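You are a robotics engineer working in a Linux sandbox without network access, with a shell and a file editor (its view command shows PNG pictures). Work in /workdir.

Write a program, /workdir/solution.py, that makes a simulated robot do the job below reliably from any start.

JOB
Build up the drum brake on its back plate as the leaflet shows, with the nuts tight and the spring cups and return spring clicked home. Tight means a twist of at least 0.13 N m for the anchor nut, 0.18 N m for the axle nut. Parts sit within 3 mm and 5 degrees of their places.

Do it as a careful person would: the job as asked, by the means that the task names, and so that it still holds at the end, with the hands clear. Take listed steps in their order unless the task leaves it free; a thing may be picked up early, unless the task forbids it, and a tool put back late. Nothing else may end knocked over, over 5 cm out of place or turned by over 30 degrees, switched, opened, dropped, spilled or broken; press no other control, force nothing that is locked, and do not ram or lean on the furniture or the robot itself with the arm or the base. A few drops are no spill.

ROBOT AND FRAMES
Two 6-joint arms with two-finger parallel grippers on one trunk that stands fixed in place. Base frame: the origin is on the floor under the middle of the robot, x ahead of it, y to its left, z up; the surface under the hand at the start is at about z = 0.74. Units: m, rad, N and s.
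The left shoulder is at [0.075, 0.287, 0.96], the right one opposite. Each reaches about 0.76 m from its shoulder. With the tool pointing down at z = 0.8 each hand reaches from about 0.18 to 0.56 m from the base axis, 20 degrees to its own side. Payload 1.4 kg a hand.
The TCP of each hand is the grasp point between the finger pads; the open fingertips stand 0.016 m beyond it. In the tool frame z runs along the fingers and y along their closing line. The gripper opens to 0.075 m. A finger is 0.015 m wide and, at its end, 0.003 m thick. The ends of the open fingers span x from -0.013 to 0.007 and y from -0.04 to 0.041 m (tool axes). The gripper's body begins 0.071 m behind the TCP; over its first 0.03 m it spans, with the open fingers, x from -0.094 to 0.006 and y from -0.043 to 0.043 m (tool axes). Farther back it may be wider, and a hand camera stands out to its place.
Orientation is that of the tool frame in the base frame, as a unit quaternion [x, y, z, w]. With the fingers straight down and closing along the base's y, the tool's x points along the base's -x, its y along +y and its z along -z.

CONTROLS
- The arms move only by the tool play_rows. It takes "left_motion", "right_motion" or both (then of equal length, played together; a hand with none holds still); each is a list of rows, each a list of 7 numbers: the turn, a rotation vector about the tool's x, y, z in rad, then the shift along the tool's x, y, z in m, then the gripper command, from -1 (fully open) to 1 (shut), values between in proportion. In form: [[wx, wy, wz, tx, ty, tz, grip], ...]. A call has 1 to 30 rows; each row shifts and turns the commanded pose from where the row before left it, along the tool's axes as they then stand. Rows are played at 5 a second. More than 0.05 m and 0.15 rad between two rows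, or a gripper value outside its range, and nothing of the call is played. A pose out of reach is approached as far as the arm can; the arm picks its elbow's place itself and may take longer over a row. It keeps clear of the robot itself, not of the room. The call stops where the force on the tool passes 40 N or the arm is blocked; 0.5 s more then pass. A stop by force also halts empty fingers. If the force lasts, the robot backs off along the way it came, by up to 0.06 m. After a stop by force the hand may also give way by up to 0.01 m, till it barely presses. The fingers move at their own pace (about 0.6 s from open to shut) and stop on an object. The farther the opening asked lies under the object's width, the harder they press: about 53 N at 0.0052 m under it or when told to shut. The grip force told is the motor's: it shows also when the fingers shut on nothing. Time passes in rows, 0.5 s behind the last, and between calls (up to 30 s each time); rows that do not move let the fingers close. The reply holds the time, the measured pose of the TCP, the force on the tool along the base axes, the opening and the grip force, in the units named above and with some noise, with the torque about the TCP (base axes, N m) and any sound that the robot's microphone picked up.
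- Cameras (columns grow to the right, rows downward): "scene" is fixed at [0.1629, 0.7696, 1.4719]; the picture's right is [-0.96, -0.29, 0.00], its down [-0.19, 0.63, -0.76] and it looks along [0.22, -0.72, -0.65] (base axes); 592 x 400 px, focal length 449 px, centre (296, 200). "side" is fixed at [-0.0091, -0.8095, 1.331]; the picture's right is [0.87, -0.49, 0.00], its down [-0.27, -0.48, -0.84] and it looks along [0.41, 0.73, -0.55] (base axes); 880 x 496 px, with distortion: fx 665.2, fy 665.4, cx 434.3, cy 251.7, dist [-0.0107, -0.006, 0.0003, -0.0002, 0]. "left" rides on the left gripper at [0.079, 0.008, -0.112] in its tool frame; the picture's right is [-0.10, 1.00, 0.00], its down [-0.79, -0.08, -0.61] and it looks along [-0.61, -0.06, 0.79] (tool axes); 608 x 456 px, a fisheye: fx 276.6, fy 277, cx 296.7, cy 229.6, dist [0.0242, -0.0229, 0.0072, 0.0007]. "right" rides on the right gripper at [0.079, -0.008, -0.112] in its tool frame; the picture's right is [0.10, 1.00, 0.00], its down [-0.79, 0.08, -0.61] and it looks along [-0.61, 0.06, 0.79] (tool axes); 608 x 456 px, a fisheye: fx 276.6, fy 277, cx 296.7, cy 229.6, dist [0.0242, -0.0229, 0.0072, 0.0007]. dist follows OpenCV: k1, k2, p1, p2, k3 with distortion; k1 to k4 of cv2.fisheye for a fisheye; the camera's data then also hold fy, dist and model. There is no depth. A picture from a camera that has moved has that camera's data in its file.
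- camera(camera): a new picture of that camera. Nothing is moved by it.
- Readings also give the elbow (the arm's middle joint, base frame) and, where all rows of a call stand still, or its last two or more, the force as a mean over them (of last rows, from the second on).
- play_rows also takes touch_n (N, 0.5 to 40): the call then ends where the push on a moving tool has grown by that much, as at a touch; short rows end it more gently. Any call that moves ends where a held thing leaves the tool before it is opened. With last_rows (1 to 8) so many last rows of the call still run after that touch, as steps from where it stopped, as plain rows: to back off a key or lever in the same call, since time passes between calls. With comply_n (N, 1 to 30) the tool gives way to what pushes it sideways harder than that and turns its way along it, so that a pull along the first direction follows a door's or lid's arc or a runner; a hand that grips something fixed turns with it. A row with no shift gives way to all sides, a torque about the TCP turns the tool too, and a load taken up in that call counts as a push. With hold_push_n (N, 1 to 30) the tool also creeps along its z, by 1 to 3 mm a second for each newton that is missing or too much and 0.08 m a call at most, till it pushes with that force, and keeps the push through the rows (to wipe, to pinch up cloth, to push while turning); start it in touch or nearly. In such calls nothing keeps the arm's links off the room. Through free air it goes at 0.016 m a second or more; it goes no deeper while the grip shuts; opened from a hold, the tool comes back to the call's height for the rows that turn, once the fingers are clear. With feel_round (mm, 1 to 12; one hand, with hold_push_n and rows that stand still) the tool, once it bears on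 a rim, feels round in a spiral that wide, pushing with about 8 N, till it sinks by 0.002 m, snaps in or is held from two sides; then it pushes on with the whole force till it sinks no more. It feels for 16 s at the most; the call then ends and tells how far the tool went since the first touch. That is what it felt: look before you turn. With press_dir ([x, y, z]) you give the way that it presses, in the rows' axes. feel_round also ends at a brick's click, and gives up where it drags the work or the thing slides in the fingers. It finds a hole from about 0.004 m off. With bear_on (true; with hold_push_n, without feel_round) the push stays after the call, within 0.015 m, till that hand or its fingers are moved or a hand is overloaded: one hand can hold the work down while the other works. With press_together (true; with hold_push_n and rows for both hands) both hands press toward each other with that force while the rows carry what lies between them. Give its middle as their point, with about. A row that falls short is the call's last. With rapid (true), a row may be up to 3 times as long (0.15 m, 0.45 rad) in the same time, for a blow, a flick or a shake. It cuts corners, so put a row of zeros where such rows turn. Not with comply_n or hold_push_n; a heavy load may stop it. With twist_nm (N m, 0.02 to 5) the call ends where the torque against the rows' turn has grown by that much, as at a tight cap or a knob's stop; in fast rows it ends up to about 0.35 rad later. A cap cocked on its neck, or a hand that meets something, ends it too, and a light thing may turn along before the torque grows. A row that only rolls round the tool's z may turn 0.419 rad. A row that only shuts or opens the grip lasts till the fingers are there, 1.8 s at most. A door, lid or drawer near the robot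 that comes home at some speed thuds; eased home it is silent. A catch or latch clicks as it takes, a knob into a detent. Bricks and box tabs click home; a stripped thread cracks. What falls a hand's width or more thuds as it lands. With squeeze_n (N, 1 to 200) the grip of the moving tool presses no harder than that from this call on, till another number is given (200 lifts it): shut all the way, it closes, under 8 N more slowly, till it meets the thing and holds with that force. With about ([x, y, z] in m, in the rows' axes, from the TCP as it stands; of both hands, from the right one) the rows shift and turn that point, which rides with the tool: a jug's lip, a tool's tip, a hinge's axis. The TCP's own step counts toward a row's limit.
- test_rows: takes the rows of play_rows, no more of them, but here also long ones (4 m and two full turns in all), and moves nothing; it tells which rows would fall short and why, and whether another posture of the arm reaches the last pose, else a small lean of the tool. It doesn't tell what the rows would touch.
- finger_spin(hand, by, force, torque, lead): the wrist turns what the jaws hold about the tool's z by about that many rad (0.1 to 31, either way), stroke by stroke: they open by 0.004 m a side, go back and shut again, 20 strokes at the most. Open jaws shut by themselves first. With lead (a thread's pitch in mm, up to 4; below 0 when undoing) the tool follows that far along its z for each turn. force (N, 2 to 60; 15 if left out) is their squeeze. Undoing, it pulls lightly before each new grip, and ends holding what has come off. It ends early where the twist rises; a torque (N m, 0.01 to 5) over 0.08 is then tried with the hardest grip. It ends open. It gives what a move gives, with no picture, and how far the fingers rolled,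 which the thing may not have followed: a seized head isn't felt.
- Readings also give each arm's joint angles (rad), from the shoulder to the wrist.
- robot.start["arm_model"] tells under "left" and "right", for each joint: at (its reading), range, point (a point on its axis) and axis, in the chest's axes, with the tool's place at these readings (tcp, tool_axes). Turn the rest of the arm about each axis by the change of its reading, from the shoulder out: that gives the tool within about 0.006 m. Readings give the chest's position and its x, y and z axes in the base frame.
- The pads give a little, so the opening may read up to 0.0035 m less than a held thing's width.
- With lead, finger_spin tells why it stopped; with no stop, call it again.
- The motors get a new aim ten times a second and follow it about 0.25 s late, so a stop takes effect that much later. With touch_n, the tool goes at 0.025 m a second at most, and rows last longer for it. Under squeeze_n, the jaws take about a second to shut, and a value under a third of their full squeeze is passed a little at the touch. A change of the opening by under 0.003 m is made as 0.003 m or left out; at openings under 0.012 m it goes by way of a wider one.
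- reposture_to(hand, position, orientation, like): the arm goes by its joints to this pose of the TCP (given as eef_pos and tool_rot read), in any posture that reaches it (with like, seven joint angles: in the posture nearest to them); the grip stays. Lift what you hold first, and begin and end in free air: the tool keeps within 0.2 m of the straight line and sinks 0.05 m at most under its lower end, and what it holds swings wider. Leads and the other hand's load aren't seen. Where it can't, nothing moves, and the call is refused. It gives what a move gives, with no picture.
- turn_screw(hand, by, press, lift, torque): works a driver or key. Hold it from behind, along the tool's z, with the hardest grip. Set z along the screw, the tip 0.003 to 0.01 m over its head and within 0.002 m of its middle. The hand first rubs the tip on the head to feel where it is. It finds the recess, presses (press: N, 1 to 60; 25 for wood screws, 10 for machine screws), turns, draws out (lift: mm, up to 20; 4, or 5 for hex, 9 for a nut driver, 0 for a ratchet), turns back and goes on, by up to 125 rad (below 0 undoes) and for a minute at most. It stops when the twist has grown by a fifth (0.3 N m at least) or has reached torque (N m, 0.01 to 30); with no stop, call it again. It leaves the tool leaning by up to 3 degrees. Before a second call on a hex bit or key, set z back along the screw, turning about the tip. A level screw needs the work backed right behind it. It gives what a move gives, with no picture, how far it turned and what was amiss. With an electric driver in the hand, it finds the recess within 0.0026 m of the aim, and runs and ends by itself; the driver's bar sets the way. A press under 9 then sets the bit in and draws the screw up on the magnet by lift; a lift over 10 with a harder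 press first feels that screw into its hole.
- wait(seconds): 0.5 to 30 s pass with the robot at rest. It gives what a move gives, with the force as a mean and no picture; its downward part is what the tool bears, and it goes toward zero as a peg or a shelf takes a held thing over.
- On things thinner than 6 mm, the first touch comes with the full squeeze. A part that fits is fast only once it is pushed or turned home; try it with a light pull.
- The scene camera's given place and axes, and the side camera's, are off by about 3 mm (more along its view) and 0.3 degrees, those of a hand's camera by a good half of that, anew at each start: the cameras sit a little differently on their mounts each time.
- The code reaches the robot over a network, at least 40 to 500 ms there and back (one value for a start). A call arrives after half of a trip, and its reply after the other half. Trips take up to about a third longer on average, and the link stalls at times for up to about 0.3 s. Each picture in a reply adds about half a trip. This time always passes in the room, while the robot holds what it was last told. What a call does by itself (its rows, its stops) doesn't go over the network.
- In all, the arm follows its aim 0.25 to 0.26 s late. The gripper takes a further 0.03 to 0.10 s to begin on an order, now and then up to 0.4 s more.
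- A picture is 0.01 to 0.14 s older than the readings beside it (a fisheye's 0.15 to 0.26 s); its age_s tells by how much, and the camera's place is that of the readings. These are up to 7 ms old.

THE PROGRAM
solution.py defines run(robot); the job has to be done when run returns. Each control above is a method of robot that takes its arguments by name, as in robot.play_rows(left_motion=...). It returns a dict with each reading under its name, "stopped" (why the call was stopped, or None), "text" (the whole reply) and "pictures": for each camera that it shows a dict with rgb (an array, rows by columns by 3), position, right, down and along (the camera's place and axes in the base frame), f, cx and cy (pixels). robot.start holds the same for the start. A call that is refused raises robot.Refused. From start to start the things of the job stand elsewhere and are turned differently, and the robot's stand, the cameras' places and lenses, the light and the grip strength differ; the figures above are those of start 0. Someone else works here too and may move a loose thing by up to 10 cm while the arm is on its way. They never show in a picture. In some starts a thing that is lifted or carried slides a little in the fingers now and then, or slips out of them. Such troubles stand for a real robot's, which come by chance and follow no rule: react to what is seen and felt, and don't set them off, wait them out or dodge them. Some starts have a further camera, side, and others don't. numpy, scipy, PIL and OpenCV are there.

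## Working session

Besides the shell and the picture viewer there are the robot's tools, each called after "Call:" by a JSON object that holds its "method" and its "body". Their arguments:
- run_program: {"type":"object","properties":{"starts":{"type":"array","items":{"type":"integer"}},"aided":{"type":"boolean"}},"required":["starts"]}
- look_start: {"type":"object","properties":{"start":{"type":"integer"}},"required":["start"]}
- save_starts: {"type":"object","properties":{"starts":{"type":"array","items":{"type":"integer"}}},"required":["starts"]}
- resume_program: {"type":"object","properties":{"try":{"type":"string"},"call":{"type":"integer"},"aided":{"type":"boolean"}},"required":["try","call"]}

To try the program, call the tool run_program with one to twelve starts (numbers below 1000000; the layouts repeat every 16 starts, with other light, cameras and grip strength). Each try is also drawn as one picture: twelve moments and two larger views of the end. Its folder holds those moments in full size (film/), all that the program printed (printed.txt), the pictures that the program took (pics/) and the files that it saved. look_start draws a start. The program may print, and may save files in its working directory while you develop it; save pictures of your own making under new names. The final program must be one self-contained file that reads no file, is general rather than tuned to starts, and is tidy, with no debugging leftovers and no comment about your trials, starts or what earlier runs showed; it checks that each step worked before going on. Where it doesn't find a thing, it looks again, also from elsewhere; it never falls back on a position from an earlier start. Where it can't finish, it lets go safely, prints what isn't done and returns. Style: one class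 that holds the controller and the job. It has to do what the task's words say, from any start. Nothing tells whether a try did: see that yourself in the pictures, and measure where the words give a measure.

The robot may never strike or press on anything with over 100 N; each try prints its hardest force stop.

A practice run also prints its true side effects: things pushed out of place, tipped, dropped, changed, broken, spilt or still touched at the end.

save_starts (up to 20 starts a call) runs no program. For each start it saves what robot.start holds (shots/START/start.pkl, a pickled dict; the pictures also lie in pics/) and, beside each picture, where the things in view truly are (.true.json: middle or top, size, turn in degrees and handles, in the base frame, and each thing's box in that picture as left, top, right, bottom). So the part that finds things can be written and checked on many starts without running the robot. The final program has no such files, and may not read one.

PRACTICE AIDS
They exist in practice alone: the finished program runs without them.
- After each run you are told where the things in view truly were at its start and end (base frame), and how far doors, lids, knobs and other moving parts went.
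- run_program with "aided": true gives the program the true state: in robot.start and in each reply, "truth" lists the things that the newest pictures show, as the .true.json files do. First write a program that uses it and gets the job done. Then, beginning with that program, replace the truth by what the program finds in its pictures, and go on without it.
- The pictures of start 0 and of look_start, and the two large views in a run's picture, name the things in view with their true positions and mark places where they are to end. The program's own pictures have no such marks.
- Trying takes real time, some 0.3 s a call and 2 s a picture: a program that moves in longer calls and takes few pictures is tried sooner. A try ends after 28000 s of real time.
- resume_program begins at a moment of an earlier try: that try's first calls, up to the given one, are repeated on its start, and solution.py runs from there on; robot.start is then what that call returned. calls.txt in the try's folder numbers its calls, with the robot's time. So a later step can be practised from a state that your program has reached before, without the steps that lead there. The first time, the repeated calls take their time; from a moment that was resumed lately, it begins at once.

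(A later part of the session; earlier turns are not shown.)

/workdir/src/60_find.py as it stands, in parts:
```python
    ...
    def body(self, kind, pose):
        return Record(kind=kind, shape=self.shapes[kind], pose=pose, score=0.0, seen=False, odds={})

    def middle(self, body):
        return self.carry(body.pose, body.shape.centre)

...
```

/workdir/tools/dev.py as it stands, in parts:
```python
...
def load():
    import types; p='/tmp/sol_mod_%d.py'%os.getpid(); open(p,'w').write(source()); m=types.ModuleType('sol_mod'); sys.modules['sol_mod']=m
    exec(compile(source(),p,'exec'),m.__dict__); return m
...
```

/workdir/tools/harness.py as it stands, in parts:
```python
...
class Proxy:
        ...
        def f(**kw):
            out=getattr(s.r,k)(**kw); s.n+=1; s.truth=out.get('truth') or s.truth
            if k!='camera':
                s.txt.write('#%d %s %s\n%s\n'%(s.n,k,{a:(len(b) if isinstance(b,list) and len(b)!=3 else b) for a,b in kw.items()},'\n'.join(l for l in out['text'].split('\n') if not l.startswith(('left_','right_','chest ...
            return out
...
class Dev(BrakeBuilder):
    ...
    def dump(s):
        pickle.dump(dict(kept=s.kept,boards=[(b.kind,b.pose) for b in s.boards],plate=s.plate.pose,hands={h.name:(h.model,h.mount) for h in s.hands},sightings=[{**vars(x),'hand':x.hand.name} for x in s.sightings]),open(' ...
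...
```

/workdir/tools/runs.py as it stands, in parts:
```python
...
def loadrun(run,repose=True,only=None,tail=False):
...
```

```bash
cd /workdir; cat src/85_fasten.py src/90_job.py src/99_run.py; cat exp/full.py; cat tools/runs.py
```

```text
    # ------------------------------------------------------------------ nuts and clips

    def spanner(self, nut, headings, tilt, rise=0.0):
        """The tool poses that pinch a nut near its top."""
        turns = self.tool_turn(np.asarray(headings), tilt)
        return self.frames(nut.pose[:3, 3] + UP * (nut.shape.high[2] - 2.5 * MM + rise) - turns @ PAD, turns)

    def best_swing(self, place):
        """The hand, tilt and range of heading, whole flats wide, with which a nut is turned most easily."""
        nut, bodies, options = self.body(place.kind, place.pose), self.obstacles(), []
        opening = PINCHES[place.kind][0][2] * MM + SPANNER_PLAY
        for hand in self.hands:
            headings = np.arctan2(*(place.pose[:3, 3] - hand.shoulder)[1::-1]) + np.arange(-120, 121, 5) * DEG
            for tilt in TILTS[TILTS > -10 * DEG]:
                strains = np.max([self.strain(hand, self.spanner(nut, headings, tilt, rise), opening, bodies)
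                                  for rise in (6 * MM, place.levels[0] + 0.012)], axis=0)
                for flats in (1, 2, 3):
                    worst = np.lib.stride_tricks.sliding_window_view(strains, 12 * flats + 1).max(1)
                    options.append(Record(hand=hand, tilt=tilt, end=headings[worst.argmin()], span=flats * 60 * DEG,
                                          opening=opening, cost=worst.min() + 1.5 / flats))
        return min((option for option in options if np.isfinite(option.cost)), key=lambda option: option.cost, default=None)

    def sight_nut(self, hand, nut, place):
        """Finds how far down its thread a nut has come and how its flats stand; tells whether it is seen."""
        view, fits = self.locate(hand), []
        height, yaw = nut.pose[2, 3], self.heading(nut.pose)
        for rise, turn in ((0, 0), (0, 20), (0, -20), (3, 0), (-3, 0), (6, 0)):
            fit = self.body(nut.kind, self.frame((*place.pose[:2, 3], height + rise * MM), UP * (yaw + turn * DEG)))
            self.refine(fit, [view], 0.4 * MM, 2 * MM, 0, 0.1, (2, 1.2, 0.8), self.obstacles())
            fits.append((fit.score - 0.03 * bool(rise or turn), fit))
        merit, fit = max(fits, key=lambda entry: entry[0])
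        self.note("nut", np.array([f[0] for f in fits]), (fit.pose - place.pose)[:3, 3] / MM, (height - place.pose[2, 3]) / MM, (self.heading(fit.pose) - yaw) / DEG)  #dev
        if merit > 0.15:
            height, yaw = fit.pose[2, 3], self.heading(fit.pose)
        nut.pose = self.frame((*place.pose[:2, 3], height), UP * yaw)
        return merit > 0.15

    def swing_back(self, swing, nut):
        """Takes the open fingers round a nut to the far end of their swing, square to its flats."""
        hand, top = swing.hand, swing.end + swing.span + 8 * DEG
        now, start = swing.end + self.swing_left(swing), top - (top - self.heading(nut.pose) + np.pi / 2) % (60 * DEG)
        poses = self.spanner(nut, np.linspace(now, start, int(abs(start - now) / (7 * DEG)) + 2), swing.tilt)
        self.settle(hand, poses[-1], 3 * MM, self.led(hand, self.solve(hand, poses)))

    def swing_left(self, swing):
        """How far the hand can still turn before its swing ends."""
        return (self.heading(self.tool_pose(swing.hand)) - swing.end + np.pi / 2) % (2 * np.pi) - np.pi / 2

    def stroke(self, swing, nut, pace):
        """Turns a lightly gripped nut on, by a pace per row, until the swing ends or the twist rises; tells if it rose."""
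        hand, left = swing.hand, self.swing_left(swing)
        headings = swing.end + np.r_[np.linspace(left, 0, int(abs(left) / pace) + 2)[1:], 0]
        joints = self.solve(hand, self.spanner(nut, headings, swing.tilt))
        rows = self.led(hand, joints) + [self.strain_for(hand, row, PAD, -UP * 2) for row in joints]
        ran = self.play((hand, rows), twist_nm=0.15, squeeze_n=SPANNER_SQUEEZE)
        self.note("stroke", pace / DEG, left / DEG, self.swing_left(swing) / DEG, hand.width / MM, (self.carry(self.tool_pose(hand), PAD) - nut.pose[:3, 3]) / MM, np.array(self.reply[hand.name + "_wrist_torque"]), np.array(self.reply[hand.name + "_contact_force"]))  #dev
        return not ran or self.swing_left(swing) > 2.5 * DEG

    def turn_on(self, swing, nut, place):
        """Grips a nut and turns it through one swing, slowly near its seat; tells whether it has come tight."""
        hand, left, tight = swing.hand, self.swing_left(swing), False
        far = nut.pose[2, 3] - place.pose[2, 3] - THREAD_PITCH * left / (2 * np.pi) > 1.5 * MM
        self.set_opening(hand, 0, squeeze_n=SPANNER_SQUEEZE)
        for _ in range(5):
            if not self.stroke(swing, nut, (7 if far else 2.5) * DEG):
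                break
            tight = self.stands_firm(hand, place.kind)
            if tight or self.swing_left(swing) < 10 * DEG:
                break
        sunk = THREAD_PITCH * (left - self.swing_left(swing)) / (2 * np.pi)
        nut.pose = self.frame(nut.pose[:3, 3] - UP * sunk, UP * (self.heading(self.tool_pose(hand)) + np.pi / 2))
        self.relax(hand)
        self.set_opening(hand, swing.opening, squeeze_n=200)
        return tight

    def stands_firm(self, hand, kind):
        """Twists a gripped nut with its proof torque, a few times over; tells whether it has stopped giving way."""
        torque = PROOF_TORQUE[kind]
        for _ in range(4):
            before, joints = self.tool_pose(hand), hand.joints
            self.work(hand, [joints + self.strain_for(hand, joints, PAD, -UP, -torque * share) for share in (0.4, 0.7, 1, 1, 1, 1, 1, 1)],
                      1.0, squeeze_n=200)
            turned = -self.twist(self.tool_pose(hand) @ self.inverse(before))[5]
            self.note("proof", turned / DEG, hand.width / MM, np.array(self.reply[hand.name + "_wrist_torque"]))  #dev
            if turned < 0.4 * DEG:
                return hand.width > PINCHES[kind][0][2] * MM - 3 * MM
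        return False

    def screw(self, nut, place):
        """Runs a nut that sits on its pin down the thread, swing by swing; tells whether it is tight on its seat."""
        swing = self.best_swing(place)
        if swing is None:
            return False
        hand, jams, done = swing.hand, 0, False
        self.note("swing", hand.name, swing.tilt / DEG, swing.end / DEG, swing.span / DEG, swing.cost)  #dev
        self.park(self.other(hand))
        self.open_to(hand, swing.opening)
        self.travel(hand, self.spanner(nut, swing.end + swing.span, swing.tilt, 0.014))
        for count in range(int(24 * np.pi / swing.span)):
            if count % round(np.pi / swing.span) == 0:
                self.sight_nut(hand, nut, place)
                self.tr(self.middle(nut))  #dev
            self.swing_back(swing, nut)
            if self.turn_on(swing, nut, place):
                self.sight_nut(hand, nut, place)
                self.tr(self.middle(nut))  #dev
                done, jams = nut.pose[2, 3] - place.pose[2, 3] < 2 * MM, jams + 1
                if done or jams > 3:
                    break
        self.rise(hand, 0.045)
        return done

    def click_home(self, hand, place):
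        """Presses the held clip down ever harder until it is heard to snap, and eases off; tells whether it has snapped."""
        here = self.offset(hand, place) * [1, 1, 0]
        for force in range(7, 28, 4):
            ran = self.work(hand, [self.pushing(hand, place, here, push=-UP * (force - 4 + 4 * share)) for share in (0.3, 0.6, 1, 1, 1, 1)], 0.8)
            now = self.offset(hand, place)
            self.note("press", force, ran, now / MM, np.array(self.reply[hand.name + "_contact_force"]))  #dev
            if self.snapped or not ran or not self.holding(hand) or force > 10 and now[2] > place.levels[0] - 2.5 * MM:
                break
        if ran and hand.held:
            self.work(hand, [self.pushing(hand, place, now, push=-UP * push) for push in np.r_[np.linspace(force, 2, 6)[1:], 2, 2, 2]], 0.8)
        return self.snapped

    # ------------------------------------------------------------------ the job

    def place(self, kind, spot, levels, drops, lean=10, play=0, on=None, yaw=0, foot=(0, 0, 0), ways=()):
        """Where a part belongs, on the plate or on another part; lengths in mm, angles in degrees.

        It meets its pins at the levels over that place, and is let go between the two drops. Its foot is swept on
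        with the lean, along any way or one of those given, and then has that much more play than a close fit."""
        base = next((part for part in self.mounted if part.kind == on), self.plate)
        return Record(kind=kind, pose=base.pose @ self.frame(np.multiply(spot, MM), (0, 0, yaw * DEG)), levels=np.multiply(levels, MM),
                      drops=np.arange(drops[0], drops[1] + 1, 2) * MM, lean=lean * DEG, play=play * MM, foot=np.multiply(foot, MM),
                      ways=list(ways))

    def places(self):
        """The places of the parts, in the leaflet's order."""
        shoes = dict(zip(SIDES, ("left shoe", "right shoe")))
        anchor, steady, roller = ({side: np.multiply(pin, (1, side)) for side in SIDES} for pin in (ANCHOR_PIN, STEADY_PIN, ROLLER_PIN))
        yield from (self.place("anchor bush", (*anchor[side], 0), [36], (0, 16)) for side in SIDES)
        yield self.place("cam bush", (*CAM_HOLE, -12.6), [12.6], (0, 6), -8)
        yield from (self.place(shoes[side], (0, 0, 0), [25], (0, 0), 9, 2, foot=(*steady[side], 15), ways=[-side * Y]) for side in SIDES)
        yield self.place("camshaft", (*CAM_HOLE, -15.5), [24], (0, 12), -9, 2, yaw=90)
        yield from (self.place("roller", (*roller[side], 19), [12.5], (0, 8), 10, 4, shoes[side]) for side in SIDES)
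        yield self.place("link", (ANCHOR_PIN[0], 0, 19), [17], (0, 10), 10, 1, ways=[X, -X])
        yield from (self.place("anchor nut", (*anchor[side], 24), [12], (7, 7)) for side in SIDES)
        yield from (self.place("steady spring", (*steady[side], 19), [21], (0, 10), 6, 5) for side in SIDES)
        yield from (self.place("cup", (*steady[side], 33.5), [6.5], (0, 0), 0) for side in SIDES)
        yield self.place("return spring", (SPRING_POST[0], 0, 20.05 - RING_RISE), [9.5], (0, 0), 8, 4, ways=[X, -X])
        yield self.place("hub", (0, 0, 26), [70, 48], (0, 4), 6, 5)
        yield self.place("washer", (0, 0, 78), [18], (0, 8), 10, 1)
        yield self.place("axle nut", (0, 0, 82.2), [13.8], (8, 8))

    def sight_placed(self, views, place):
        """The part as views show it at its place, or caught higher up on its pin."""
        tilt = 0.02 if place.kind in ("left shoe", "right shoe", "link", "return spring") else 0.005
        yaw, fits = 0.06 if KINDS[place.kind].order else 0, []
        for rise in np.arange(0, place.levels[0] + 1e-6, 4 * MM):
            fit = self.body(place.kind, self.frame(UP * rise) @ place.pose)
            self.refine(fit, views, 0.8 * MM + place.play / 4, 1.5 * MM, tilt, yaw, (3, 2, 1.2, 0.8), self.obstacles())
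            fits.append((fit.score - 0.06 * (rise > 0 and "nut" not in place.kind), fit))
        part = max(fits, key=lambda entry: entry[0])[1]
        gap = self.twist(self.inverse(place.pose) @ part.pose)
        self.note("check", part.kind, np.array([f[0] for f in fits]), gap[:3] / MM, gap[3:] / DEG)  #dev
        return part

    def sits(self, part, place):
        """Whether a part is seen in its place; a nut, whether it is on its pin."""
        gap = self.twist(self.inverse(place.pose) @ part.pose)
        highest = place.levels[0] if "nut" in place.kind else 3 * MM
        turned = np.linalg.norm(gap[3:] * [1, 1, KINDS[place.kind].order in (1, 2)])
        return part.score > 0.12 and np.linalg.norm(gap[:2]) < 3 * MM + place.play / 2 and -3 * MM < gap[2] < highest and turned < 3.5 * DEG

    def check(self, hand, place):
        """Looks at a place, in doubt from two more sides; gives the part as it is seen there."""
        self.tag = "check " + place.kind  #dev
        views = [self.locate(hand)]
        part = self.sight_placed(views, place)
        if not self.sits(part, place):
            self.open_to(hand, 0.0)
            for side in SIDES:
                if self.approach(hand, self.body(place.kind, place.pose), side):
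                    views.append(self.locate(hand))
            part = self.sight_placed(views, place)
        self.tr(self.middle(self.body(place.kind, place.pose)))  #dev
        return part

    def bring(self, place):
        """Gets the part for a place into a hand, in a grip from which it can be mounted; gives that hand."""
        shunned = []
        for _ in range(10):
            part = self.fetch(place, shunned)
            if part is None:
                return None
            pick, stage = self.best_plan(part, place)
            self.note("plan", part.kind, pick and (pick.hand.name, round(float(pick.strain), 2), round(self.tilt(pick.pose) / DEG)), stage is not None)  #dev
            doubts = [other for other in self.loose if not other.seen and np.linalg.norm(self.middle(other) - self.middle(part)) < 0.1]
            if pick is None and doubts:
                self.inspect(min(doubts, key=lambda other: other.score))
            elif pick is None:
                shunned.append(part)
            elif self.take(part, pick):
                if stage is None:
                    return pick.hand
                self.set_down(pick.hand, stage)
        return None

    def bed_in(self, hand, place):
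        """Stirs a shoe that is on its pins until its eye has dropped over the bush; eases the push off any part but a clip."""
        for _ in range(3 if "shoe" in place.kind else 0):
            if self.holding(hand):
                self.stir(hand, place, 0.0)
            if not self.holding(hand) or self.offset(hand, place)[2] < 2.5 * MM:
                break
        if place.kind not in CLIPS:
            self.relax(hand)

    def mount(self, place):
        """Gets a part onto its place and fastens it, anew where that fails; tells whether it sits there."""
        self.site, self.spent = place, []
        for _ in range(5):
            hand = self.bring(place)
            if hand is None:
                return False
            on = self.put_on(hand, place)
            self.note("PUT", on)  #dev
            if on:
                self.bed_in(hand, place)
            elif self.holding(hand):
                self.put_aside(hand)
                continue
            left = self.body(place.kind, place.pose) if self.holding(hand) else self.loose.pop()
            self.let_go(hand)
            if np.linalg.norm((self.middle(left) - self.carry(place.pose, left.shape.centre))[:2]) < 0.03:
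                part = self.check(hand, place)
                if self.sits(part, place) and (self.snapped or place.kind not in CLIPS):
                    done = "nut" not in place.kind or self.screw(part, place)
                    self.mounted.append(part if "shoe" in place.kind or "nut" in place.kind else self.body(place.kind, place.pose))
                    return done
                left = part if part.score > 0.2 else left
            self.note("NOT SEATED")  #dev
            self.list_loose(left)
            left.seen = left.score > 0.2
        return False

    def build(self):
        """Mounts the parts in their order, as far as that succeeds."""
        views = self.get_bearings()
        self.find_boards(views, self.edge_maps(views))
        self.take_stock(views)
        del views
        for place in self.places():
            if not self.mount(place):
                return
            self.done += 1

    def clear_hands(self):
        """Sets down whatever is still held, and takes both hands away from the work."""
        for hand in self.hands:
            if self.holding(hand):
                self.put_aside(hand)
        for hand in sorted(self.hands, key=lambda hand: self.tool_pose(hand)[2, 3]):
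            self.park(hand)

    def work_through(self):
        """Does the job, leaves the hands clear and says what isn't done."""
        for stage in (self.build, self.clear_hands):
            try:
                stage()
            except self.robot.Refused as refusal:
                print("A move was refused:", refusal)
                self.take_reply(self.reply, self.hands)
        undone = [place.kind for place in self.places()][self.done:]
        print("Not done: " + ", ".join(undone) if undone else "The brake is built up.")


def run(robot):
    BrakeBuilder(robot).work_through()
def audit(s):
    T=s.things() or []
    for i,p in enumerate(s.places()):
        s.note('FINAL',i,p.kind); s.tr(s.middle(s.body(p.kind,p.pose)),.012)
def job(s,first=0):
    for i,p in enumerate(s.places()):
        if i<first: continue
        s.note('=====',i,p.kind); t=s.reply['time_s']; ok=s.mount(p); s.note('RESULT',i,p.kind,ok,s.reply['time_s']-t); s.checkpoint(); s.dump()
        if not ok: print('failed',i,p.kind)
        if not ok and i in (0,1,3,4,16): break
        if s.reply['time_s']>5000: print('too long'); break
    s.clear_hands()
    for h in s.hands:
        if s.approach(h,s.body('hub',s.plate.pose),1): s.locate(h); audit(s); s.park(h); break
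def experiment(s):
    s.tag='survey'; V=s.get_bearings(); s.find_boards(V,s.edge_maps(V)); s.take_stock(V); V=None; s.checkpoint()
    job(s)
import sys; sys.path.insert(0,'/workdir/tools')
from dev import *
M=load(); R=M.Record; MM=1e-3; DEG=np.pi/180
class Stub:
    def __init__(s): s.start=pickle.load(open('/workdir/shots/0/start.pkl','rb'))
class Job(M.BrakeBuilder):
    def note(s,*a):
        if s.verbose: print(*[np.round(x,3) if isinstance(x,(float,np.ndarray,np.floating)) else x for x in a])
    def keep(s,v): pass
    verbose=False
_sh=None
def loadrun(run,repose=True,only=None,tail=False):
    global _sh
    if _sh is not None: Job.make_shapes=lambda s:_sh
    J=Job(Stub()); _sh=J.shapes; st=pickle.load(open(run+'/state.pkl','rb')); J.plate.pose=J.surroundings.pose=st['plate']; J.plate_guess=st['plate'][:3,3].copy(); H={h.name:h for h in J.hands}
    for n,h in H.items():
        h.model,h.mount=st['hands'][n]
        if len(h.model)>18: J.set_model(h,np.r_[h.model,np.zeros(23-len(h.model))])
    J.sightings=[R(**{**x,'hand':H[x['hand']]}) for x in st['sightings']]
    V=[]; T={}; J.boards=[J.body(*b) for b in st.get('boards',[])]
    F=sorted([f for f in glob.glob(run+'/pics/*.png') if f.endswith(('left.png','right.png')) and not os.path.basename(f).startswith('000')],key=lambda f:int(os.path.basename(f).split('_')[0]))
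    for k,f in zip(st['kept'],F[len(F)-len(st['kept']):] if tail else F):
        assert k['hand'] in f; f=[f]
        if only and not only(k): continue
        v=J.make_view(pic(f[0])); v.__dict__.update(k); v.hand=H[k['hand']]; v.lit=v.free.copy(); J.mask_gripper(v); v.f=f[0]
        if repose: J.repose(v)
        V.append(v); t=k['truth']
        for t in (t['things'] if isinstance(t,dict) else t or []): T[t['name'],tuple(t['centre'])]=t
    return J,V,list(T.values())
def zoom(J,v,c,half,px=300,gamma=0.8):
    # perspective crop looking at point c, up = world z
    d=c-v.pose[:3,3]; d/=np.linalg.norm(d); r=np.cross(d,[0,0,1]); r/=np.linalg.norm(r); u=np.cross(d,r); a=np.linspace(-half,half,px); A,B=np.meshgrid(a,a)
    im=J.sample(v.rgb,J.project(v,c+A[...,None]*r+B[...,None]*u),cv2.INTER_CUBIC)[:,:,::-1]
    return (255*(im/255.)**gamma).astype(np.uint8)
def ortho(J,v,pose,x0,x1,y0,y1,z=0,ppm=4,grid=10,gamma=0.8):
    # top view in the frame 'pose' (mm); x up, y left
    xs=np.arange(x1,x0,-1/ppm); ys=np.arange(y1,y0,-1/ppm); Y,X=np.meshgrid(ys,xs)
    im=J.sample(v.rgb,J.project(v,J.carry(pose,np.stack([X,Y,0*X+z],-1)*MM)),cv2.INTER_CUBIC)[:,:,::-1]
    im=(255*(im/255.)**gamma).astype(np.uint8).copy()
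    if grid:
        for x in range(int(np.ceil(x0/grid))*grid,int(x1)+1,grid):
            for y in range(int(np.ceil(y0/grid))*grid,int(y1)+1,grid):
                cv2.circle(im,(int(round((y1-y)*ppm)),int(round((x1-x)*ppm))),2 if x%50==0 and y%50==0 else 1,(0,255,255),-1)
            if x%(2*grid)==0: cv2.putText(im,str(x),(0,int((x1-x)*ppm)+4),0,.4,(0,0,255),1)
        for y in range(int(np.ceil(y0/grid))*grid,int(y1)+1,grid):
            if y%(2*grid)==0: cv2.putText(im,str(y),(int((y1-y)*ppm)-10,10),0,.4,(0,0,255),1)
    return im
def withfound(s,only=lambda k:k['tag']=='survey'):
    J,V,T=loadrun('runs/009_start%d'%s,only=only); f=pickle.load(open('tmp/found%d.pkl'%s,'rb'))
    J.boards=[J.body(*b) for b in f['boards']]; J.loose=[J.body(*b[:2]) for b in f['B'][:5]]
    for h,m in zip(J.hands,f['models']): h.model=m
    for v in V: J.repose(v)
    for v,p in zip([v for v in V if v.tag=='survey'],f['poses']): v.pose=p
    return J,V,T
```

```bash
cd /workdir; for s in 64 65 66 67 68 69 70 71 72 73 77 78; do d=runs/020_start$s; echo $s $(stat -c %y $d/pics/001_* 2>/dev/null | head -1 | cut -c12-19) $(stat -c %y $d/printed.txt | cut -c12-19) $(ls $d/pics/*.png | wc -l) $(tail -1 $d/calls.txt | cut -c1-60); done; cat tools/zm.py; cat tools/show.py; cat tools/build.py; cat tools/sec.sh; ls tools exp tmp | head -150
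```

```text
64 02:54:47 408 1457 4023.1 s play_rows
65 01:21:56 251 1283 3779.1 s play_rows
66 01:54:48 263 1162 3325.7 s play_rows
67 02:54:40 359 1348 3755.0 s play_rows
68 03:50:39 448 1809 5019.7 s play_rows
69 02:48:17 277 1344 3914.7 s play_rows
70 02:45:18 314 1246 3747.4 s play_rows
71 02:45:52 341 1303 3509.2 s play_rows
72 02:33:21 372 1467 4370.2 s play_rows
73 01:57:43 149 334 996.6 s play_rows
77 03:40:27 544 1856 5256.2 s play_rows
78 02:05:58 130 453 1446.3 s play_rows
# zm.py half  run:x,y,z:n1,n2.. ... -> zooms on a point in the given pictures (or best 4 if range a-b)
import sys; sys.path.insert(0,'/workdir/tools')
from runs import *
half=float(sys.argv[1])*MM; rows=[]; PX=int(os.environ.get('PX',220))
for a in sys.argv[2:]:
    run,c,ns=a.split(':'); c=np.array(eval(c))
    if '-' in ns: lo,hi=map(int,ns.split('-')); only=lambda k:lo<=k['n']<=hi and np.linalg.norm(k['pose'][:3,3]-c)<.3
    else: N=[int(x) for x in ns.split(',')]; only=lambda k:k['n'] in N
    J,V,T=loadrun('runs/'+run,repose=False,only=only)
    if '-' in ns: V=sorted([v for v in V if J.sample(v.free,J.project(v,c[None]),cv2.INTER_NEAREST)[0]>0],key=lambda v:np.linalg.norm(v.pose[:3,3]-c))[:4]
    ims=[]
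    for v in V[:4]:
        im=zoom(J,v,c,half,PX).copy(); cv2.putText(im,'%s %d'%(run[-2:],v.n),(3,14),0,.5,(0,0,255),1); ims.append(im)
    rows.append(np.hstack(ims+[np.zeros((PX,PX,3),np.uint8)]*(4-len(ims))))
cv2.imwrite('/workdir/tmp/m.png',np.vstack(rows))
# usage: show.py run n1 n2 ... [crop x0,y0,x1,y1 via CROP] ; shows the hand pictures taken at those call numbers
import sys,glob,os,cv2,numpy as np,pickle
run='/workdir/runs/'+sys.argv[1]; st=pickle.load(open(run+'/state.pkl','rb'))
F=sorted([f for f in glob.glob(run+'/pics/*.png') if f.endswith(('left.png','right.png')) and not os.path.basename(f).startswith('000')],key=lambda f:int(os.path.basename(f).split('_')[0]))
K=st['kept']; F=F[len(F)-len(K):]; x0,y0,x1,y1=map(int,os.environ.get('CROP','200,150,400,330').split(',')); sc=float(os.environ.get('S',2)); ims=[]
for n in map(int,sys.argv[2:]):
    i=int(np.argmin([abs(k['n']-n) for k in K])); im=cv2.imread(F[i])[y0:y1,x0:x1]; im=(255*(im/255.)**.75).astype(np.uint8)
    im=cv2.resize(im,None,fx=sc,fy=sc,interpolation=cv2.INTER_CUBIC); cv2.putText(im,'%d %s'%(K[i]['n'],K[i]['tag']),(3,14),0,.5,(0,0,255),1); ims.append(im)
c=int(os.environ.get('C',3)); ims+=[ims[0]*0]*(-len(ims)%c if len(ims)>c else 0); cv2.imwrite('/workdir/tmp/m.png',np.vstack([np.hstack(ims[i:i+c]) for i in range(0,len(ims),c)]))
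import sys,re; sys.path.insert(0,'/workdir/tools')
from dev import source
s=source()
if len(sys.argv)>1: s+=open('/workdir/tools/harness.py').read()+open(sys.argv[1]).read()
else: s=''.join(l for l in s.splitlines(True) if not l.rstrip().endswith('#dev'))
compile(s,'solution.py','exec'); open('/workdir/solution.py','w').write(s); print(len(s.splitlines()),'lines')
sec () 
{ 
    sed -n "/===== $2 /,/RESULT $2 /p" runs/020_start$1/log.txt | grep -v -E " (settle|sight|route|large|CHECKPOINT|board|calibrated) " | cut -d' ' -f1,4- | cut -c1-${W:-190}
}
exp:
full.py
ident.py
ins.py
ins2.py
peck.py
probe.py
seq1.py
seq2.py
stiff.py
survey.py
survey2.py

tmp:
a.txt
b.txt
bear_32.pkl
bear_33.pkl
bear_34.pkl
bear_35.pkl
bear_36.pkl
bear_37.pkl
bear_39.pkl
bear_40.pkl
bear_41.pkl
bear_44.pkl
bear_45.pkl
bear_46.pkl
boards.pkl
dry.out
dry2.out
e1.py
e2.py
e3.py
e4.py
fake
found12.pkl
found13.pkl
found2.pkl
found4.pkl
found7.pkl
found9.pkl
g1.py
g2.py
g3.py
g4.py
g5.py
g6.py
guard.npz
handview.py
k1.pkl
k1.py
kin.pkl
leaf.py
m.png
m1.png
m2.png
mem.txt
n1.py
n2.py
o1.txt
o2.txt
p1.py
p2.py
p3.py
pf0.pkl
pf1.pkl
pf16.pkl
pf3.pkl
pipe
ps.txt
r1.py
r2.py
shift.pkl
sol_mod.py
springs.pkl
src_bak1
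stock2.pkl
t1.py
t10.py
t11.py
t12.py
t13.py
t14.py
t15.py
t16.py
t17.py
t18.py
t19.py
t2.py
t20.py
t21.py
t22.py
t23.py
t24.py
t25.py
t3.py
t30.py
t31.py
t32.py
t33.py
t34.py
t35.py
t4.py
t40.py
t41.py
t5.py
t50.py
t51.py
t52.py
t53.py
t54.py
t55.py
t56.py
t57.py
t58.py
t59.py
t6.py
t60.py
t61.py
t62.py
t63.py
t64.py
t65.py
t7.py
t70.py
t71.py
t8.py
t9.py

tools:
ba0.py
ba1.py
base.py
both.sh
build.py
dev.py
dry.py
ed.py
fake.py
geo.py
harness.py
kin2.py
kinfit.py
layout0.py
lg.sh
montage.py
moves.py
pfit.py
pipe.py
```

```bash
cd /workdir; cat tools/harness.py; for s in 64 65 66 67 68 69 70 71 72 73 77 78; do d=runs/020_start$s; echo $s $(grep -m1 "===== 0" $d/log.txt | cut -c1-40) "|" $(tail -1 $d/log.txt | cut -c1-40); done; ls runs/020_start65; nproc; uptime
```

```text
# ---------------------------------------------------------------- development harness
import pickle, time, os, sys, traceback
cv2.setNumThreads(1)
def fmt(a):
    if isinstance(a,(float,np.floating)): return '%.3g'%a if abs(a)<100 else '%.0f'%a
    if isinstance(a,np.ndarray): return '['+' '.join('%.4g'%round(x,4) if np.abs(a).max()<1 and a.size!=6 else '%.2f'%x for x in a.ravel())+']'
    return str(a)
class Proxy:
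    def __init__(s,r,job,first=0): s.r=r; s.n=first; s.job=job; s.start=r.start; s.Refused=r.Refused; s.truth=r.start.get('truth'); s.txt=open('replies.txt','w')
    def __getattr__(s,k):
        def f(**kw):
            out=getattr(s.r,k)(**kw); s.n+=1; s.truth=out.get('truth') or s.truth
            if k!='camera':
                s.txt.write('#%d %s %s\n%s\n'%(s.n,k,{a:(len(b) if isinstance(b,list) and len(b)!=3 else b) for a,b in kw.items()},'\n'.join(l for l in out['text'].split('\n') if not l.startswith(('left_','right_','chest','truth'))))); s.txt.flush()
            return out
        return f
class Dev(BrakeBuilder):
    def __init__(s,robot):
        s.logf=open('log.txt','w'); s.t0=time.time(); s.kept=[]; BrakeBuilder.__init__(s,Proxy(robot,s))
    def note(s,*a): s.logf.write('%d %.0f %.0f '%(s.robot.n,s.reply['time_s'],time.time()-s.t0)+' '.join(map(fmt,a))+'\n'); s.logf.flush()
    def keep(s,v):
        v.n=s.robot.n; h=v.hand
        s.kept.append(dict(n=v.n,hand=h.name,joints=v.joints,lag=v.lag,width=v.width,pose=v.pose.copy(),tag=getattr(s,'tag',None),held=h.held and h.held.kind,grip=h.grip,grasp=h.grasp,local=h.local,truth=s.robot.truth,mounted=[(b.kind,b.pose.copy()) for b in s.mounted],loose=[(b.kind,b.pose.copy(),b.seen) for b in s.loose]))
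    def dump(s):
        pickle.dump(dict(kept=s.kept,boards=[(b.kind,b.pose) for b in s.boards],plate=s.plate.pose,hands={h.name:(h.model,h.mount) for h in s.hands},sightings=[{**vars(x),'hand':x.hand.name} for x in s.sightings]),open('state.pkl','wb'))
    def checkpoint(s,**extra):
        for p in s.loose+s.mounted+[h.held for h in s.hands if h.held]: p.__dict__.pop('views',None)
        class P(pickle.Pickler):
            def persistent_id(_,o): return next((k for k,v in s.shapes.items() if v is o),None) if isinstance(o,Record) else None
        P(open('ck%d.pkl'%s.robot.n,'wb')).dump(({k:v for k,v in vars(s).items() if k not in('robot','shapes','logf','t0','kept','reply','odd')},extra)); s.note('CHECKPOINT',s.robot.n,getattr(s,'tag',''))
    def restore(s,run,n):
        class U(pickle.Unpickler):
            def persistent_load(_,k): return s.shapes[k]
        d,extra=U(open('/workdir/runs/%s/ck%d.pkl'%(run,n),'rb')).load(); vars(s).update(d); s.robot.n=n; s.take_reply(s.robot.start); return extra
    def tr(s,point,r=.03):
        T=[t for t in (s.things() or []) if np.linalg.norm(np.array(t['centre'])-point)<r] if s.robot.truth else []
        for t in T: s.note('  TRUE',t['name'],(np.array(t['centre'])-point)/MM,t.get('tilt'),t.get('turn'))
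    def things(s):
        t=s.robot.truth; return t['things'] if isinstance(t,dict) else t
def run(robot):
    job=Dev(robot)
    try: experiment(job)
    except Exception: job.note(traceback.format_exc()); print(traceback.format_exc()[-150:])
    job.note('end',job.reply['time_s'],time.process_time()); job.dump()
def LAYOUT(s):
    import re
    m=re.search(r'start(\d+)',os.getcwd())
    if m: return int(m.group(1))%16
    d=[np.linalg.norm([np.subtract(pickle.load(open('/workdir/shots/%d/start.pkl'%i,'rb'))[k],s.robot.start[k]) for k in('left_eef_pos','right_eef_pos')]) for i in range(16)]
    return int(np.argmin(d))
64 50 105 522 ===== 0 anchor bush | 1457 4023 6840 end 4023 681
65 56 136 707 ===== 0 anchor bush | 1283 3779 6660 end 3779 379
66 53 119 697 ===== 0 anchor bush | 1162 3326 6088 end 3326 463
67 57 135 690 ===== 0 anchor bush | 1348 3755 6884 end 3755 717
68 49 104 689 ===== 0 anchor bush | 1809 5020 8933 end 5020 1013
69 51 113 695 ===== 0 anchor bush | 1344 3915 6832 end 3915 384
70 55 145 700 ===== 0 anchor bush | 1246 3747 6441 end 3747 439
71 56 125 638 ===== 0 anchor bush | 1303 3509 6570 end 3509 644
72 53 132 663 ===== 0 anchor bush | 1467 4370 7757 end 4370 547
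73 60 162 733 ===== 0 anchor bush | 334 997 2207 end 997 516
77 53 125 707 ===== 0 anchor bush | 1856 5256 8369 end 5256 1095
78 59 161 713 ===== 0 anchor bush | 453 1446 2676 end 1446 321
calls.txt
ck1017.pkl
ck1068.pkl
ck1102.pkl
ck1279.pkl
ck132.pkl
ck166.pkl
ck208.pkl
ck245.pkl
ck282.pkl
ck314.pkl
ck354.pkl
ck386.pkl
ck516.pkl
ck56.pkl
ck645.pkl
ck685.pkl
ck720.pkl
ck830.pkl
ck863.pkl
ck90.pkl
film
film.png
log.txt
pics
printed.txt
replies.txt
solution.py
state.pkl
2
 04:02:31 up 10:27,  0 users,  load average: 0.02, 0.02, 0.08
```

```bash
cd /workdir; export OMP_NUM_THREADS=1 OPENBLAS_NUM_THREADS=1; python - <<'E'
import glob,cv2,numpy as np
ims=[]
for s in (64,65,66,67,68,69,70,71,72,73,77,78):
    F=sorted(glob.glob('runs/020_start%d/pics/*.png'%s))
    F=[f for f in F if f.endswith('right.png') and not f.split('/')[-1].startswith('000')]
    F=sorted(F,key=lambda f:int(f.split('/')[-1].split('_')[0]))
    im=cv2.imread(F[4]); im=cv2.resize(im,(456,342),interpolation=cv2.INTER_AREA); cv2.putText(im,str(s),(5,20),0,.7,(0,0,255),2); ims.append(im)
cv2.imwrite('tmp/m.png',np.vstack([np.hstack(ims[i:i+4]) for i in (0,4,8)]))
E
```

```text
(no output)
```

View /workdir/tmp/m.png

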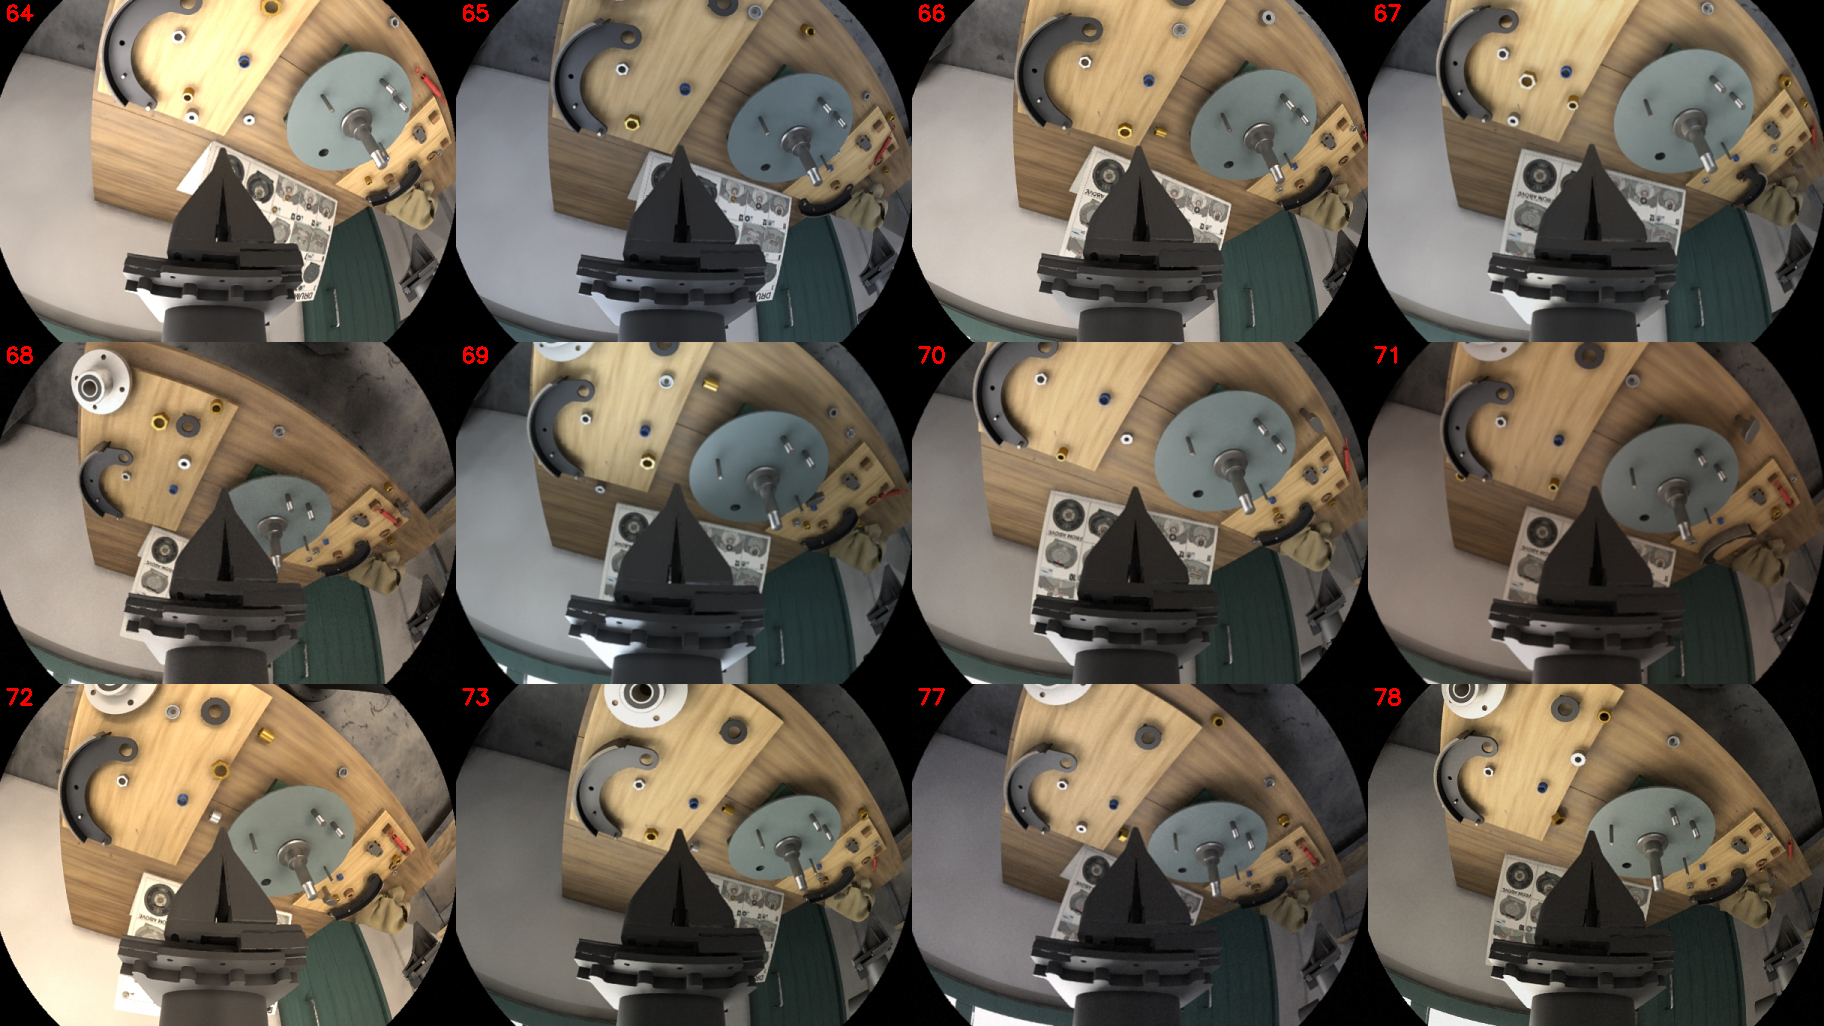

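```bash
cd /workdir; export OMP_NUM_THREADS=1 OPENBLAS_NUM_THREADS=1; cat > tmp/c1.py <<'E'
import sys; sys.path.insert(0,'/workdir/tools')
from runs import *
# list inspect views with the truth near the aim
import re
out=[]
for s in (64,65,66,67,68,69,70,71,72,73,77,78):
    st=pickle.load(open('runs/020_start%d/state.pkl'%s,'rb'))
    from collections import Counter
    print(s,Counter((k['tag'] or '').split()[0] for k in st['kept']))
k=[k for k in st['kept'] if k['tag'].startswith('inspect')][0]
print(k['truth'] if not isinstance(k['truth'],dict) else k['truth']['things'][:3])
E
python tmp/c1.py; grep -n -E "inspected|TRUE" runs/020_start70/log.txt | sed -n 30,60p | cut -c1-170
```

```text
64 Counter({'resurvey': 132, 'inspect': 104, 'check': 58, 'mount': 51, 'take': 30, 'survey': 26, 'set': 2})
65 Counter({'mount': 72, 'check': 64, 'inspect': 54, 'take': 27, 'survey': 26, 'set': 3})
66 Counter({'inspect': 64, 'check': 61, 'mount': 54, 'take': 29, 'survey': 26, 'resurvey': 22, 'set': 2})
67 Counter({'resurvey': 110, 'inspect': 82, 'check': 57, 'mount': 56, 'survey': 26, 'take': 22, 'set': 1})
68 Counter({'resurvey': 132, 'mount': 101, 'inspect': 100, 'check': 52, 'take': 28, 'survey': 25, 'set': 5})
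69 Counter({'inspect': 72, 'check': 68, 'mount': 67, 'take': 35, 'survey': 26, 'set': 4})
70 Counter({'resurvey': 88, 'inspect': 69, 'check': 55, 'mount': 51, 'survey': 26, 'take': 19, 'set': 1})
71 Counter({'resurvey': 110, 'inspect': 68, 'check': 57, 'mount': 54, 'survey': 26, 'take': 20, 'set': 1})
72 Counter({'resurvey': 110, 'inspect': 85, 'mount': 79, 'check': 43, 'survey': 26, 'take': 22, 'set': 2})
73 Counter({'resurvey': 88, 'survey': 26, 'inspect': 25, 'mount': 3, 'take': 1, 'check': 1})
77 Counter({'resurvey': 220, 'inspect': 125, 'mount': 72, 'check': 55, 'take': 33, 'survey': 26, 'set': 8})
78 Counter({'resurvey': 45, 'survey': 26, 'mount': 22, 'inspect': 16, 'check': 8, 'take': 7, 'set': 1})
[{'name': 'anchor bush', 'centre': [0.489, 0.346, 0.749], 'size': [0.017, 0.017, 0.019], 'yaw': -180.0, 'tilt': 90, 'foot_top_z': [0.736, 0.761]}, {'name': 'left trailer brakeshoe', 'centre': [0.614, 0.263, 0.769], 'size': [0.108, 0.193, 0.034], 'yaw': -90.0, 'tilt': 0, 'foot_top_z': [0.752, 0.786]}, {'name': 'cam roller', 'centre': [0.662, 0.17, 0.759], 'size': [0.021, 0.021, 0.014], 'yaw': 86.0, 'tilt': 0, 'foot_top_z': [0.752, 0.766]}, {'name': 'blue steady spring', 'centre': [0.58, 0.125, 0.759], 'size': [0.016, 0.015, 0.014], 'yaw': -90.0, 'tilt': 0, 'foot_top_z': [0.752, 0.766]}, {'name': 'anchor bush', 'centre': [0.41, -0.256, 0.762], 'size': [0.017, 0.017, 0.019], 'yaw': -145.0, 'tilt': 0, 'foot_top_z': [0.752, 0.771]}, {'name': 'right trailer brakeshoe', 'centre': [0.595, -0.426, 0.769], 'size': [0.108, 0.193, 0.034], 'yaw': -90.0, 'tilt': 0, 'foot_top_z': [0.752, 0.786]}, {'name': 'cam roller', 'centre': [0.484, -0.258, 0.759], 'size': [0.021, 0.021, 0.014], 'yaw': 108.0, 'tilt': 0, 'foot_top_z': [0.752, 0.766]}, {'name': 'blue steady spring', 'centre': [0.56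, -0.288, 0.759], 'size': [0.016, 0.015, 0.014], 'yaw': -90.0, 'tilt': 0, 'foot_top_z': [0.752, 0.766]}, {'name': 'flanged cam bush', 'centre': [0.611, 0.368, 0.75], 'size': [0.028, 0.028, 0.021], 'yaw': 161.0, 'tilt': 0, 'foot_top_z': [0.74, 0.761]}, {'name': 'brake camshaft', 'centre': [0.478, 0.387, 0.765], 'size': [0.019, 0.042, 0.05], 'yaw': 117.0, 'tilt': 0, 'foot_top_z': [0.74, 0.79]}, {'name': 'anchor link', 'centre': [0.472, 0.143, 0.762], 'size': [0.072, 0.024, 0.005], 'yaw': -90.0, 'tilt': 0, 'foot_top_z': [0.76, 0.765]}, {'name': 'alloy hub', 'centre': [0.425, -0.429, 0.778], 'size': [0.096, 0.096, 0.052], 'yaw': -90.0, 'tilt': 0, 'foot_top_z': [0.752, 0.804]}, {'name': 'black axle washer', 'centre': [0.425, -0.304, 0.762], 'size': [0.036, 0.036, 0.004], 'yaw': -90.0, 'tilt': 0, 'foot_top_z': [0.76, 0.764]}, {'name': 'spring cup', 'centre': [0.403, 0.193, 0.756], 'size': [0.019, 0.019, 0.009], 'yaw': 156.0, 'tilt': 0, 'foot_top_z': [0.752, 0.761]}, {'name': 'anchor nut', 'centre': [0.751, 0.287, 0.745], 'size': [0.017, 0.02, 0.01], 'yaw': 18.0, 'tilt': 0, 'foot_top_z': [0.74, 0.75]}, {'name': 'spring cup', 'centre': [0.394, -0.151, 0.744], 'size': [0.019, 0.019, 0.009], 'yaw': -121.0, 'tilt': 0, 'foot_top_z': [0.74, 0.749]}]
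643:412 1269 2421   TRUE anchor bush [-0.33 0.46 -28.46] 0 None
644:412 1269 2421   TRUE anchor link [-1.33 -23.54 -16.46] 0 None
650:419 1291 2449   TRUE anchor bush [-0.33 0.46 -27.95] 0 None
651:419 1291 2449   TRUE anchor link [-1.33 -23.54 -15.95] 0 None
657:426 1314 2477   TRUE anchor bush [-0.33 0.46 -27.82] 0 None
658:426 1314 2477   TRUE anchor link [-1.33 -23.54 -15.82] 0 None
664:433 1336 2505   TRUE anchor bush [-0.33 0.46 -27.33] 0 None
665:433 1336 2505   TRUE anchor link [-1.33 -23.54 -15.33] 0 None
671:440 1358 2536   TRUE anchor bush [-0.33 0.46 -26.68] 0 None
672:440 1358 2536   TRUE anchor link [-1.33 -23.54 -14.68] 0 None
678:447 1380 2565   TRUE anchor bush [-0.33 0.46 -26.07] 0 None
679:447 1380 2565   TRUE anchor link [-1.33 -23.54 -14.07] 0 None
685:454 1402 2599   TRUE anchor bush [-0.33 0.46 -25.23] 0 None
686:454 1402 2599   TRUE anchor link [-1.33 -23.54 -13.23] 0 None
692:461 1425 2629   TRUE anchor bush [-0.33 0.46 -24.29] 0 None
693:461 1425 2629   TRUE anchor link [-1.33 -23.54 -12.29] 0 None
699:468 1447 2661   TRUE anchor bush [-0.33 0.46 -23.62] 0 None
700:468 1447 2661   TRUE anchor link [-1.33 -23.54 -11.62] 0 None
706:475 1471 2697   TRUE anchor bush [-0.33 0.46 -23.22] 0 None
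707:475 1471 2697   TRUE anchor link [-1.33 -23.54 -11.22] 0 None
713:482 1494 2733   TRUE anchor bush [-0.33 0.46 -22.39] 0 None
714:482 1494 2733   TRUE anchor link [-1.33 -23.54 -10.39] 0 None
720:489 1516 2773   TRUE anchor bush [-0.33 0.46 -21.41] 0 None
721:489 1516 2773   TRUE anchor link [-1.33 -23.54 -9.41] 0 None
729:497 1541 2824   TRUE anchor bush [-0.33 0.46 -20.41] 0 None
730:497 1541 2824   TRUE anchor link [-1.33 -23.54 -8.41] 0 None
737:503 1561 2842 inspected anchor nut [0.5679 0.3574 0.745] 0 0.498 anchor nut/0:0.49 cup/180:0.27 cup/180:0.27
768:531 1644 2991   TRUE anchor bush [-0.34 1.46 -19.85] 0 None
769:531 1644 2991   TRUE anchor link [-1.34 24.46 -7.85] 0 None
770:531 1644 2991   TRUE anchor nut [-0.34 0.46 8.15] 0 None
778:535 1660 3011   TRUE anchor bush [-0.34 1.46 -28.41] 0 None
```

```bash
cd /workdir; export OMP_NUM_THREADS=1 OPENBLAS_NUM_THREADS=1; cat > tools/cases.py <<'E'
# builds the list of inspection cases of runs: tmp/cases.pkl
import sys; sys.path.insert(0,'/workdir/tools')
from runs import *
NAMES={'anchor bush':'anchor bush','left trailer brakeshoe':'left shoe','right trailer brakeshoe':'right shoe','cam roller':'roller','blue steady spring':'steady spring','flanged cam bush':'cam bush','brake camshaft':'camshaft','anchor link':'link','alloy hub':'hub','black axle washer':'washer','spring cup':'cup','anchor nut':'anchor nut'}
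def things(k):
    t=k['truth']; return (t['things'] if isinstance(t,dict) else t) or []
if __name__=='__main__':
  C=[]
  for run in sys.argv[1:]:
    J,V,T=loadrun(run,repose=False,only=lambda k:False); K=pickle.load(open(run+'/state.pkl','rb'))['kept']
    i=0
    while i<len(K):
        k=K[i]
        if not (k['tag'] or '').startswith('inspect'): i+=1; continue
        g=[k]; same=lambda a,b:len(a['loose'])==len(b['loose']) and all(np.allclose(x[1],y[1]) for x,y in zip(a['loose'],b['loose']))
        if i+1<len(K) and K[i+1]['tag']==k['tag'] and same(k,K[i+1]): g.append(K[i+1])
        i+=len(g); kind=k['tag'][8:]
        nxt=K[i]['loose'] if i<len(K) else []
        cand=[(j,J.middle(J.body(a,p))) for j,(a,p,seen) in enumerate(k['loose']) if a==kind and not seen]
        def off(c):
            return sum(np.arccos((c-x['pose'][:3,3])@x['pose'][:3,2]/np.linalg.norm(c-x['pose'][:3,3]))+3*np.linalg.norm(c-x['pose'][:3,3]) for x in g)
        j,c=min(cand,key=lambda e:off(e[1]))
        tr=[t for t in things(g[-1]) if np.linalg.norm((np.array(t['centre'])-c)[:2])<.035]
        tr.sort(key=lambda t:np.linalg.norm((np.array(t['centre'])-c)[:2]))
        got=[(a,p) for a,p,seen in nxt if seen and not any(np.allclose(p,y[1]) for y in k['loose'] if y[2]) and np.linalg.norm(J.middle(J.body(a,p))-c)<.06]
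        C.append(dict(run=run,ns=[x['n'] for x in g],kind=kind,index=j,point=c,truth=tr[0] if tr else None,got=got[0] if got else None))
  pickle.dump(C,open('tmp/cases.pkl','wb')); print(len(C))
  from collections import Counter
  print(Counter((c['kind'],c['truth'] and (NAMES[c['truth']['name']],c['truth']['tilt']//15*15),c['got'] and c['got'][0]) for c in C).most_common())
E
python tools/cases.py runs/020_start*
```

```text
Traceback (most recent call last):
  File "/workdir/tools/cases.py", line 22, in <module>
    j,c=min(cand,key=lambda e:off(e[1]))
        ~~~^^^^^^^^^^^^^^^^^^^^^^^^^^^^^
ValueError: min() iterable argument is empty
```

```bash
cd /workdir; export OMP_NUM_THREADS=1 OPENBLAS_NUM_THREADS=1; sed -i 's/        def off(c):/        if not cand: print("skip",run,k["n"],kind); continue\n        def off(c):/' tools/cases.py; python tools/cases.py runs/020_start*
```

```text
skip runs/020_start73 333 cam bush
skip runs/020_start77 1855 return spring
433
[(('return spring', None, None), 46), (('cup', None, None), 43), (('camshaft', ('camshaft', 75), None), 27), (('roller', ('roller', 0), None), 26), (('steady spring', ('steady spring', 0), None), 24), (('anchor bush', ('anchor bush', 0), None), 18), (('cup', ('cup', 0), 'cup'), 16), (('washer', ('washer', 0), 'washer'), 16), (('cup', ('cup', 0), None), 15), (('cam bush', ('cam bush', 0), None), 13), (('roller', None, None), 13), (('link', ('link', 0), None), 13), (('anchor nut', None, None), 13), (('left shoe', ('left shoe', 0), None), 12), (('camshaft', None, None), 12), (('axle nut', None, 'axle nut'), 11), (('right shoe', ('right shoe', 0), None), 10), (('hub', ('hub', 0), None), 9), (('camshaft', ('camshaft', 0), None), 8), (('anchor nut', ('anchor nut', 0), 'anchor nut'), 8), (('washer', ('washer', 0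), None), 8), (('anchor nut', None, 'anchor nut'), 7), (('axle nut', None, None), 7), (('anchor nut', ('anchor nut', 0), None), 7), (('cam bush', ('cam bush', 0), 'cam bush'), 5), (('roller', ('roller', 90), None), 4), (('cup', ('cup', 90), None), 4), (('anchor bush', ('anchor bush', 90), None), 3), (('camshaft', None, 'anchor nut'), 3), (('cup', ('cup', 180), 'cup'), 2), (('roller', ('roller', 180), None), 2), (('axle nut', ('anchor bush', 90), None), 2), (('cup', ('roller', 90), None), 1), (('anchor nut', ('anchor nut', 90), 'anchor nut'), 1), (('anchor nut', None, 'cup'), 1), (('camshaft', None, 'roller'), 1), (('camshaft', ('anchor nut', 90), 'anchor nut'), 1), (('roller', ('roller', 0), 'roller'), 1), (('steady spring', ('steady spring', 0), 'steady spring'), 1), (('cup', ('roller', 90), 'cup'), 1), (('roller', ('roller', 165), None), 1), (('cup', ('cup', 180), None), 1), (('cup', None, 'axle nut'), 1), (('anchor nut', None, 'washer'), 1), (('cup', None, 'washer'), 1), (('washer', None, None), 1), (('anchor nut', ('camshaft', 75), None), 1), (('camshaft', ('roller', 30), 'roller'), 1), (('washer', ('cup', 0), 'cup'), 1), (('cam bush', ('anchor bush', 90), None), 1), (('anchor bush', None, None), 1), (('cam bush', ('cam bush', 180), None), 1), (('cam bush', ('cam bush', 60), None), 1), (('cam bush', None, None), 1), (('anchor bush', None, 'axle nut'), 1), (('cup', ('roller', 0), None), 1), (('roller', ('camshaft', 75), None), 1), (('left shoe', ('left shoe', 15), None), 1)]
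```

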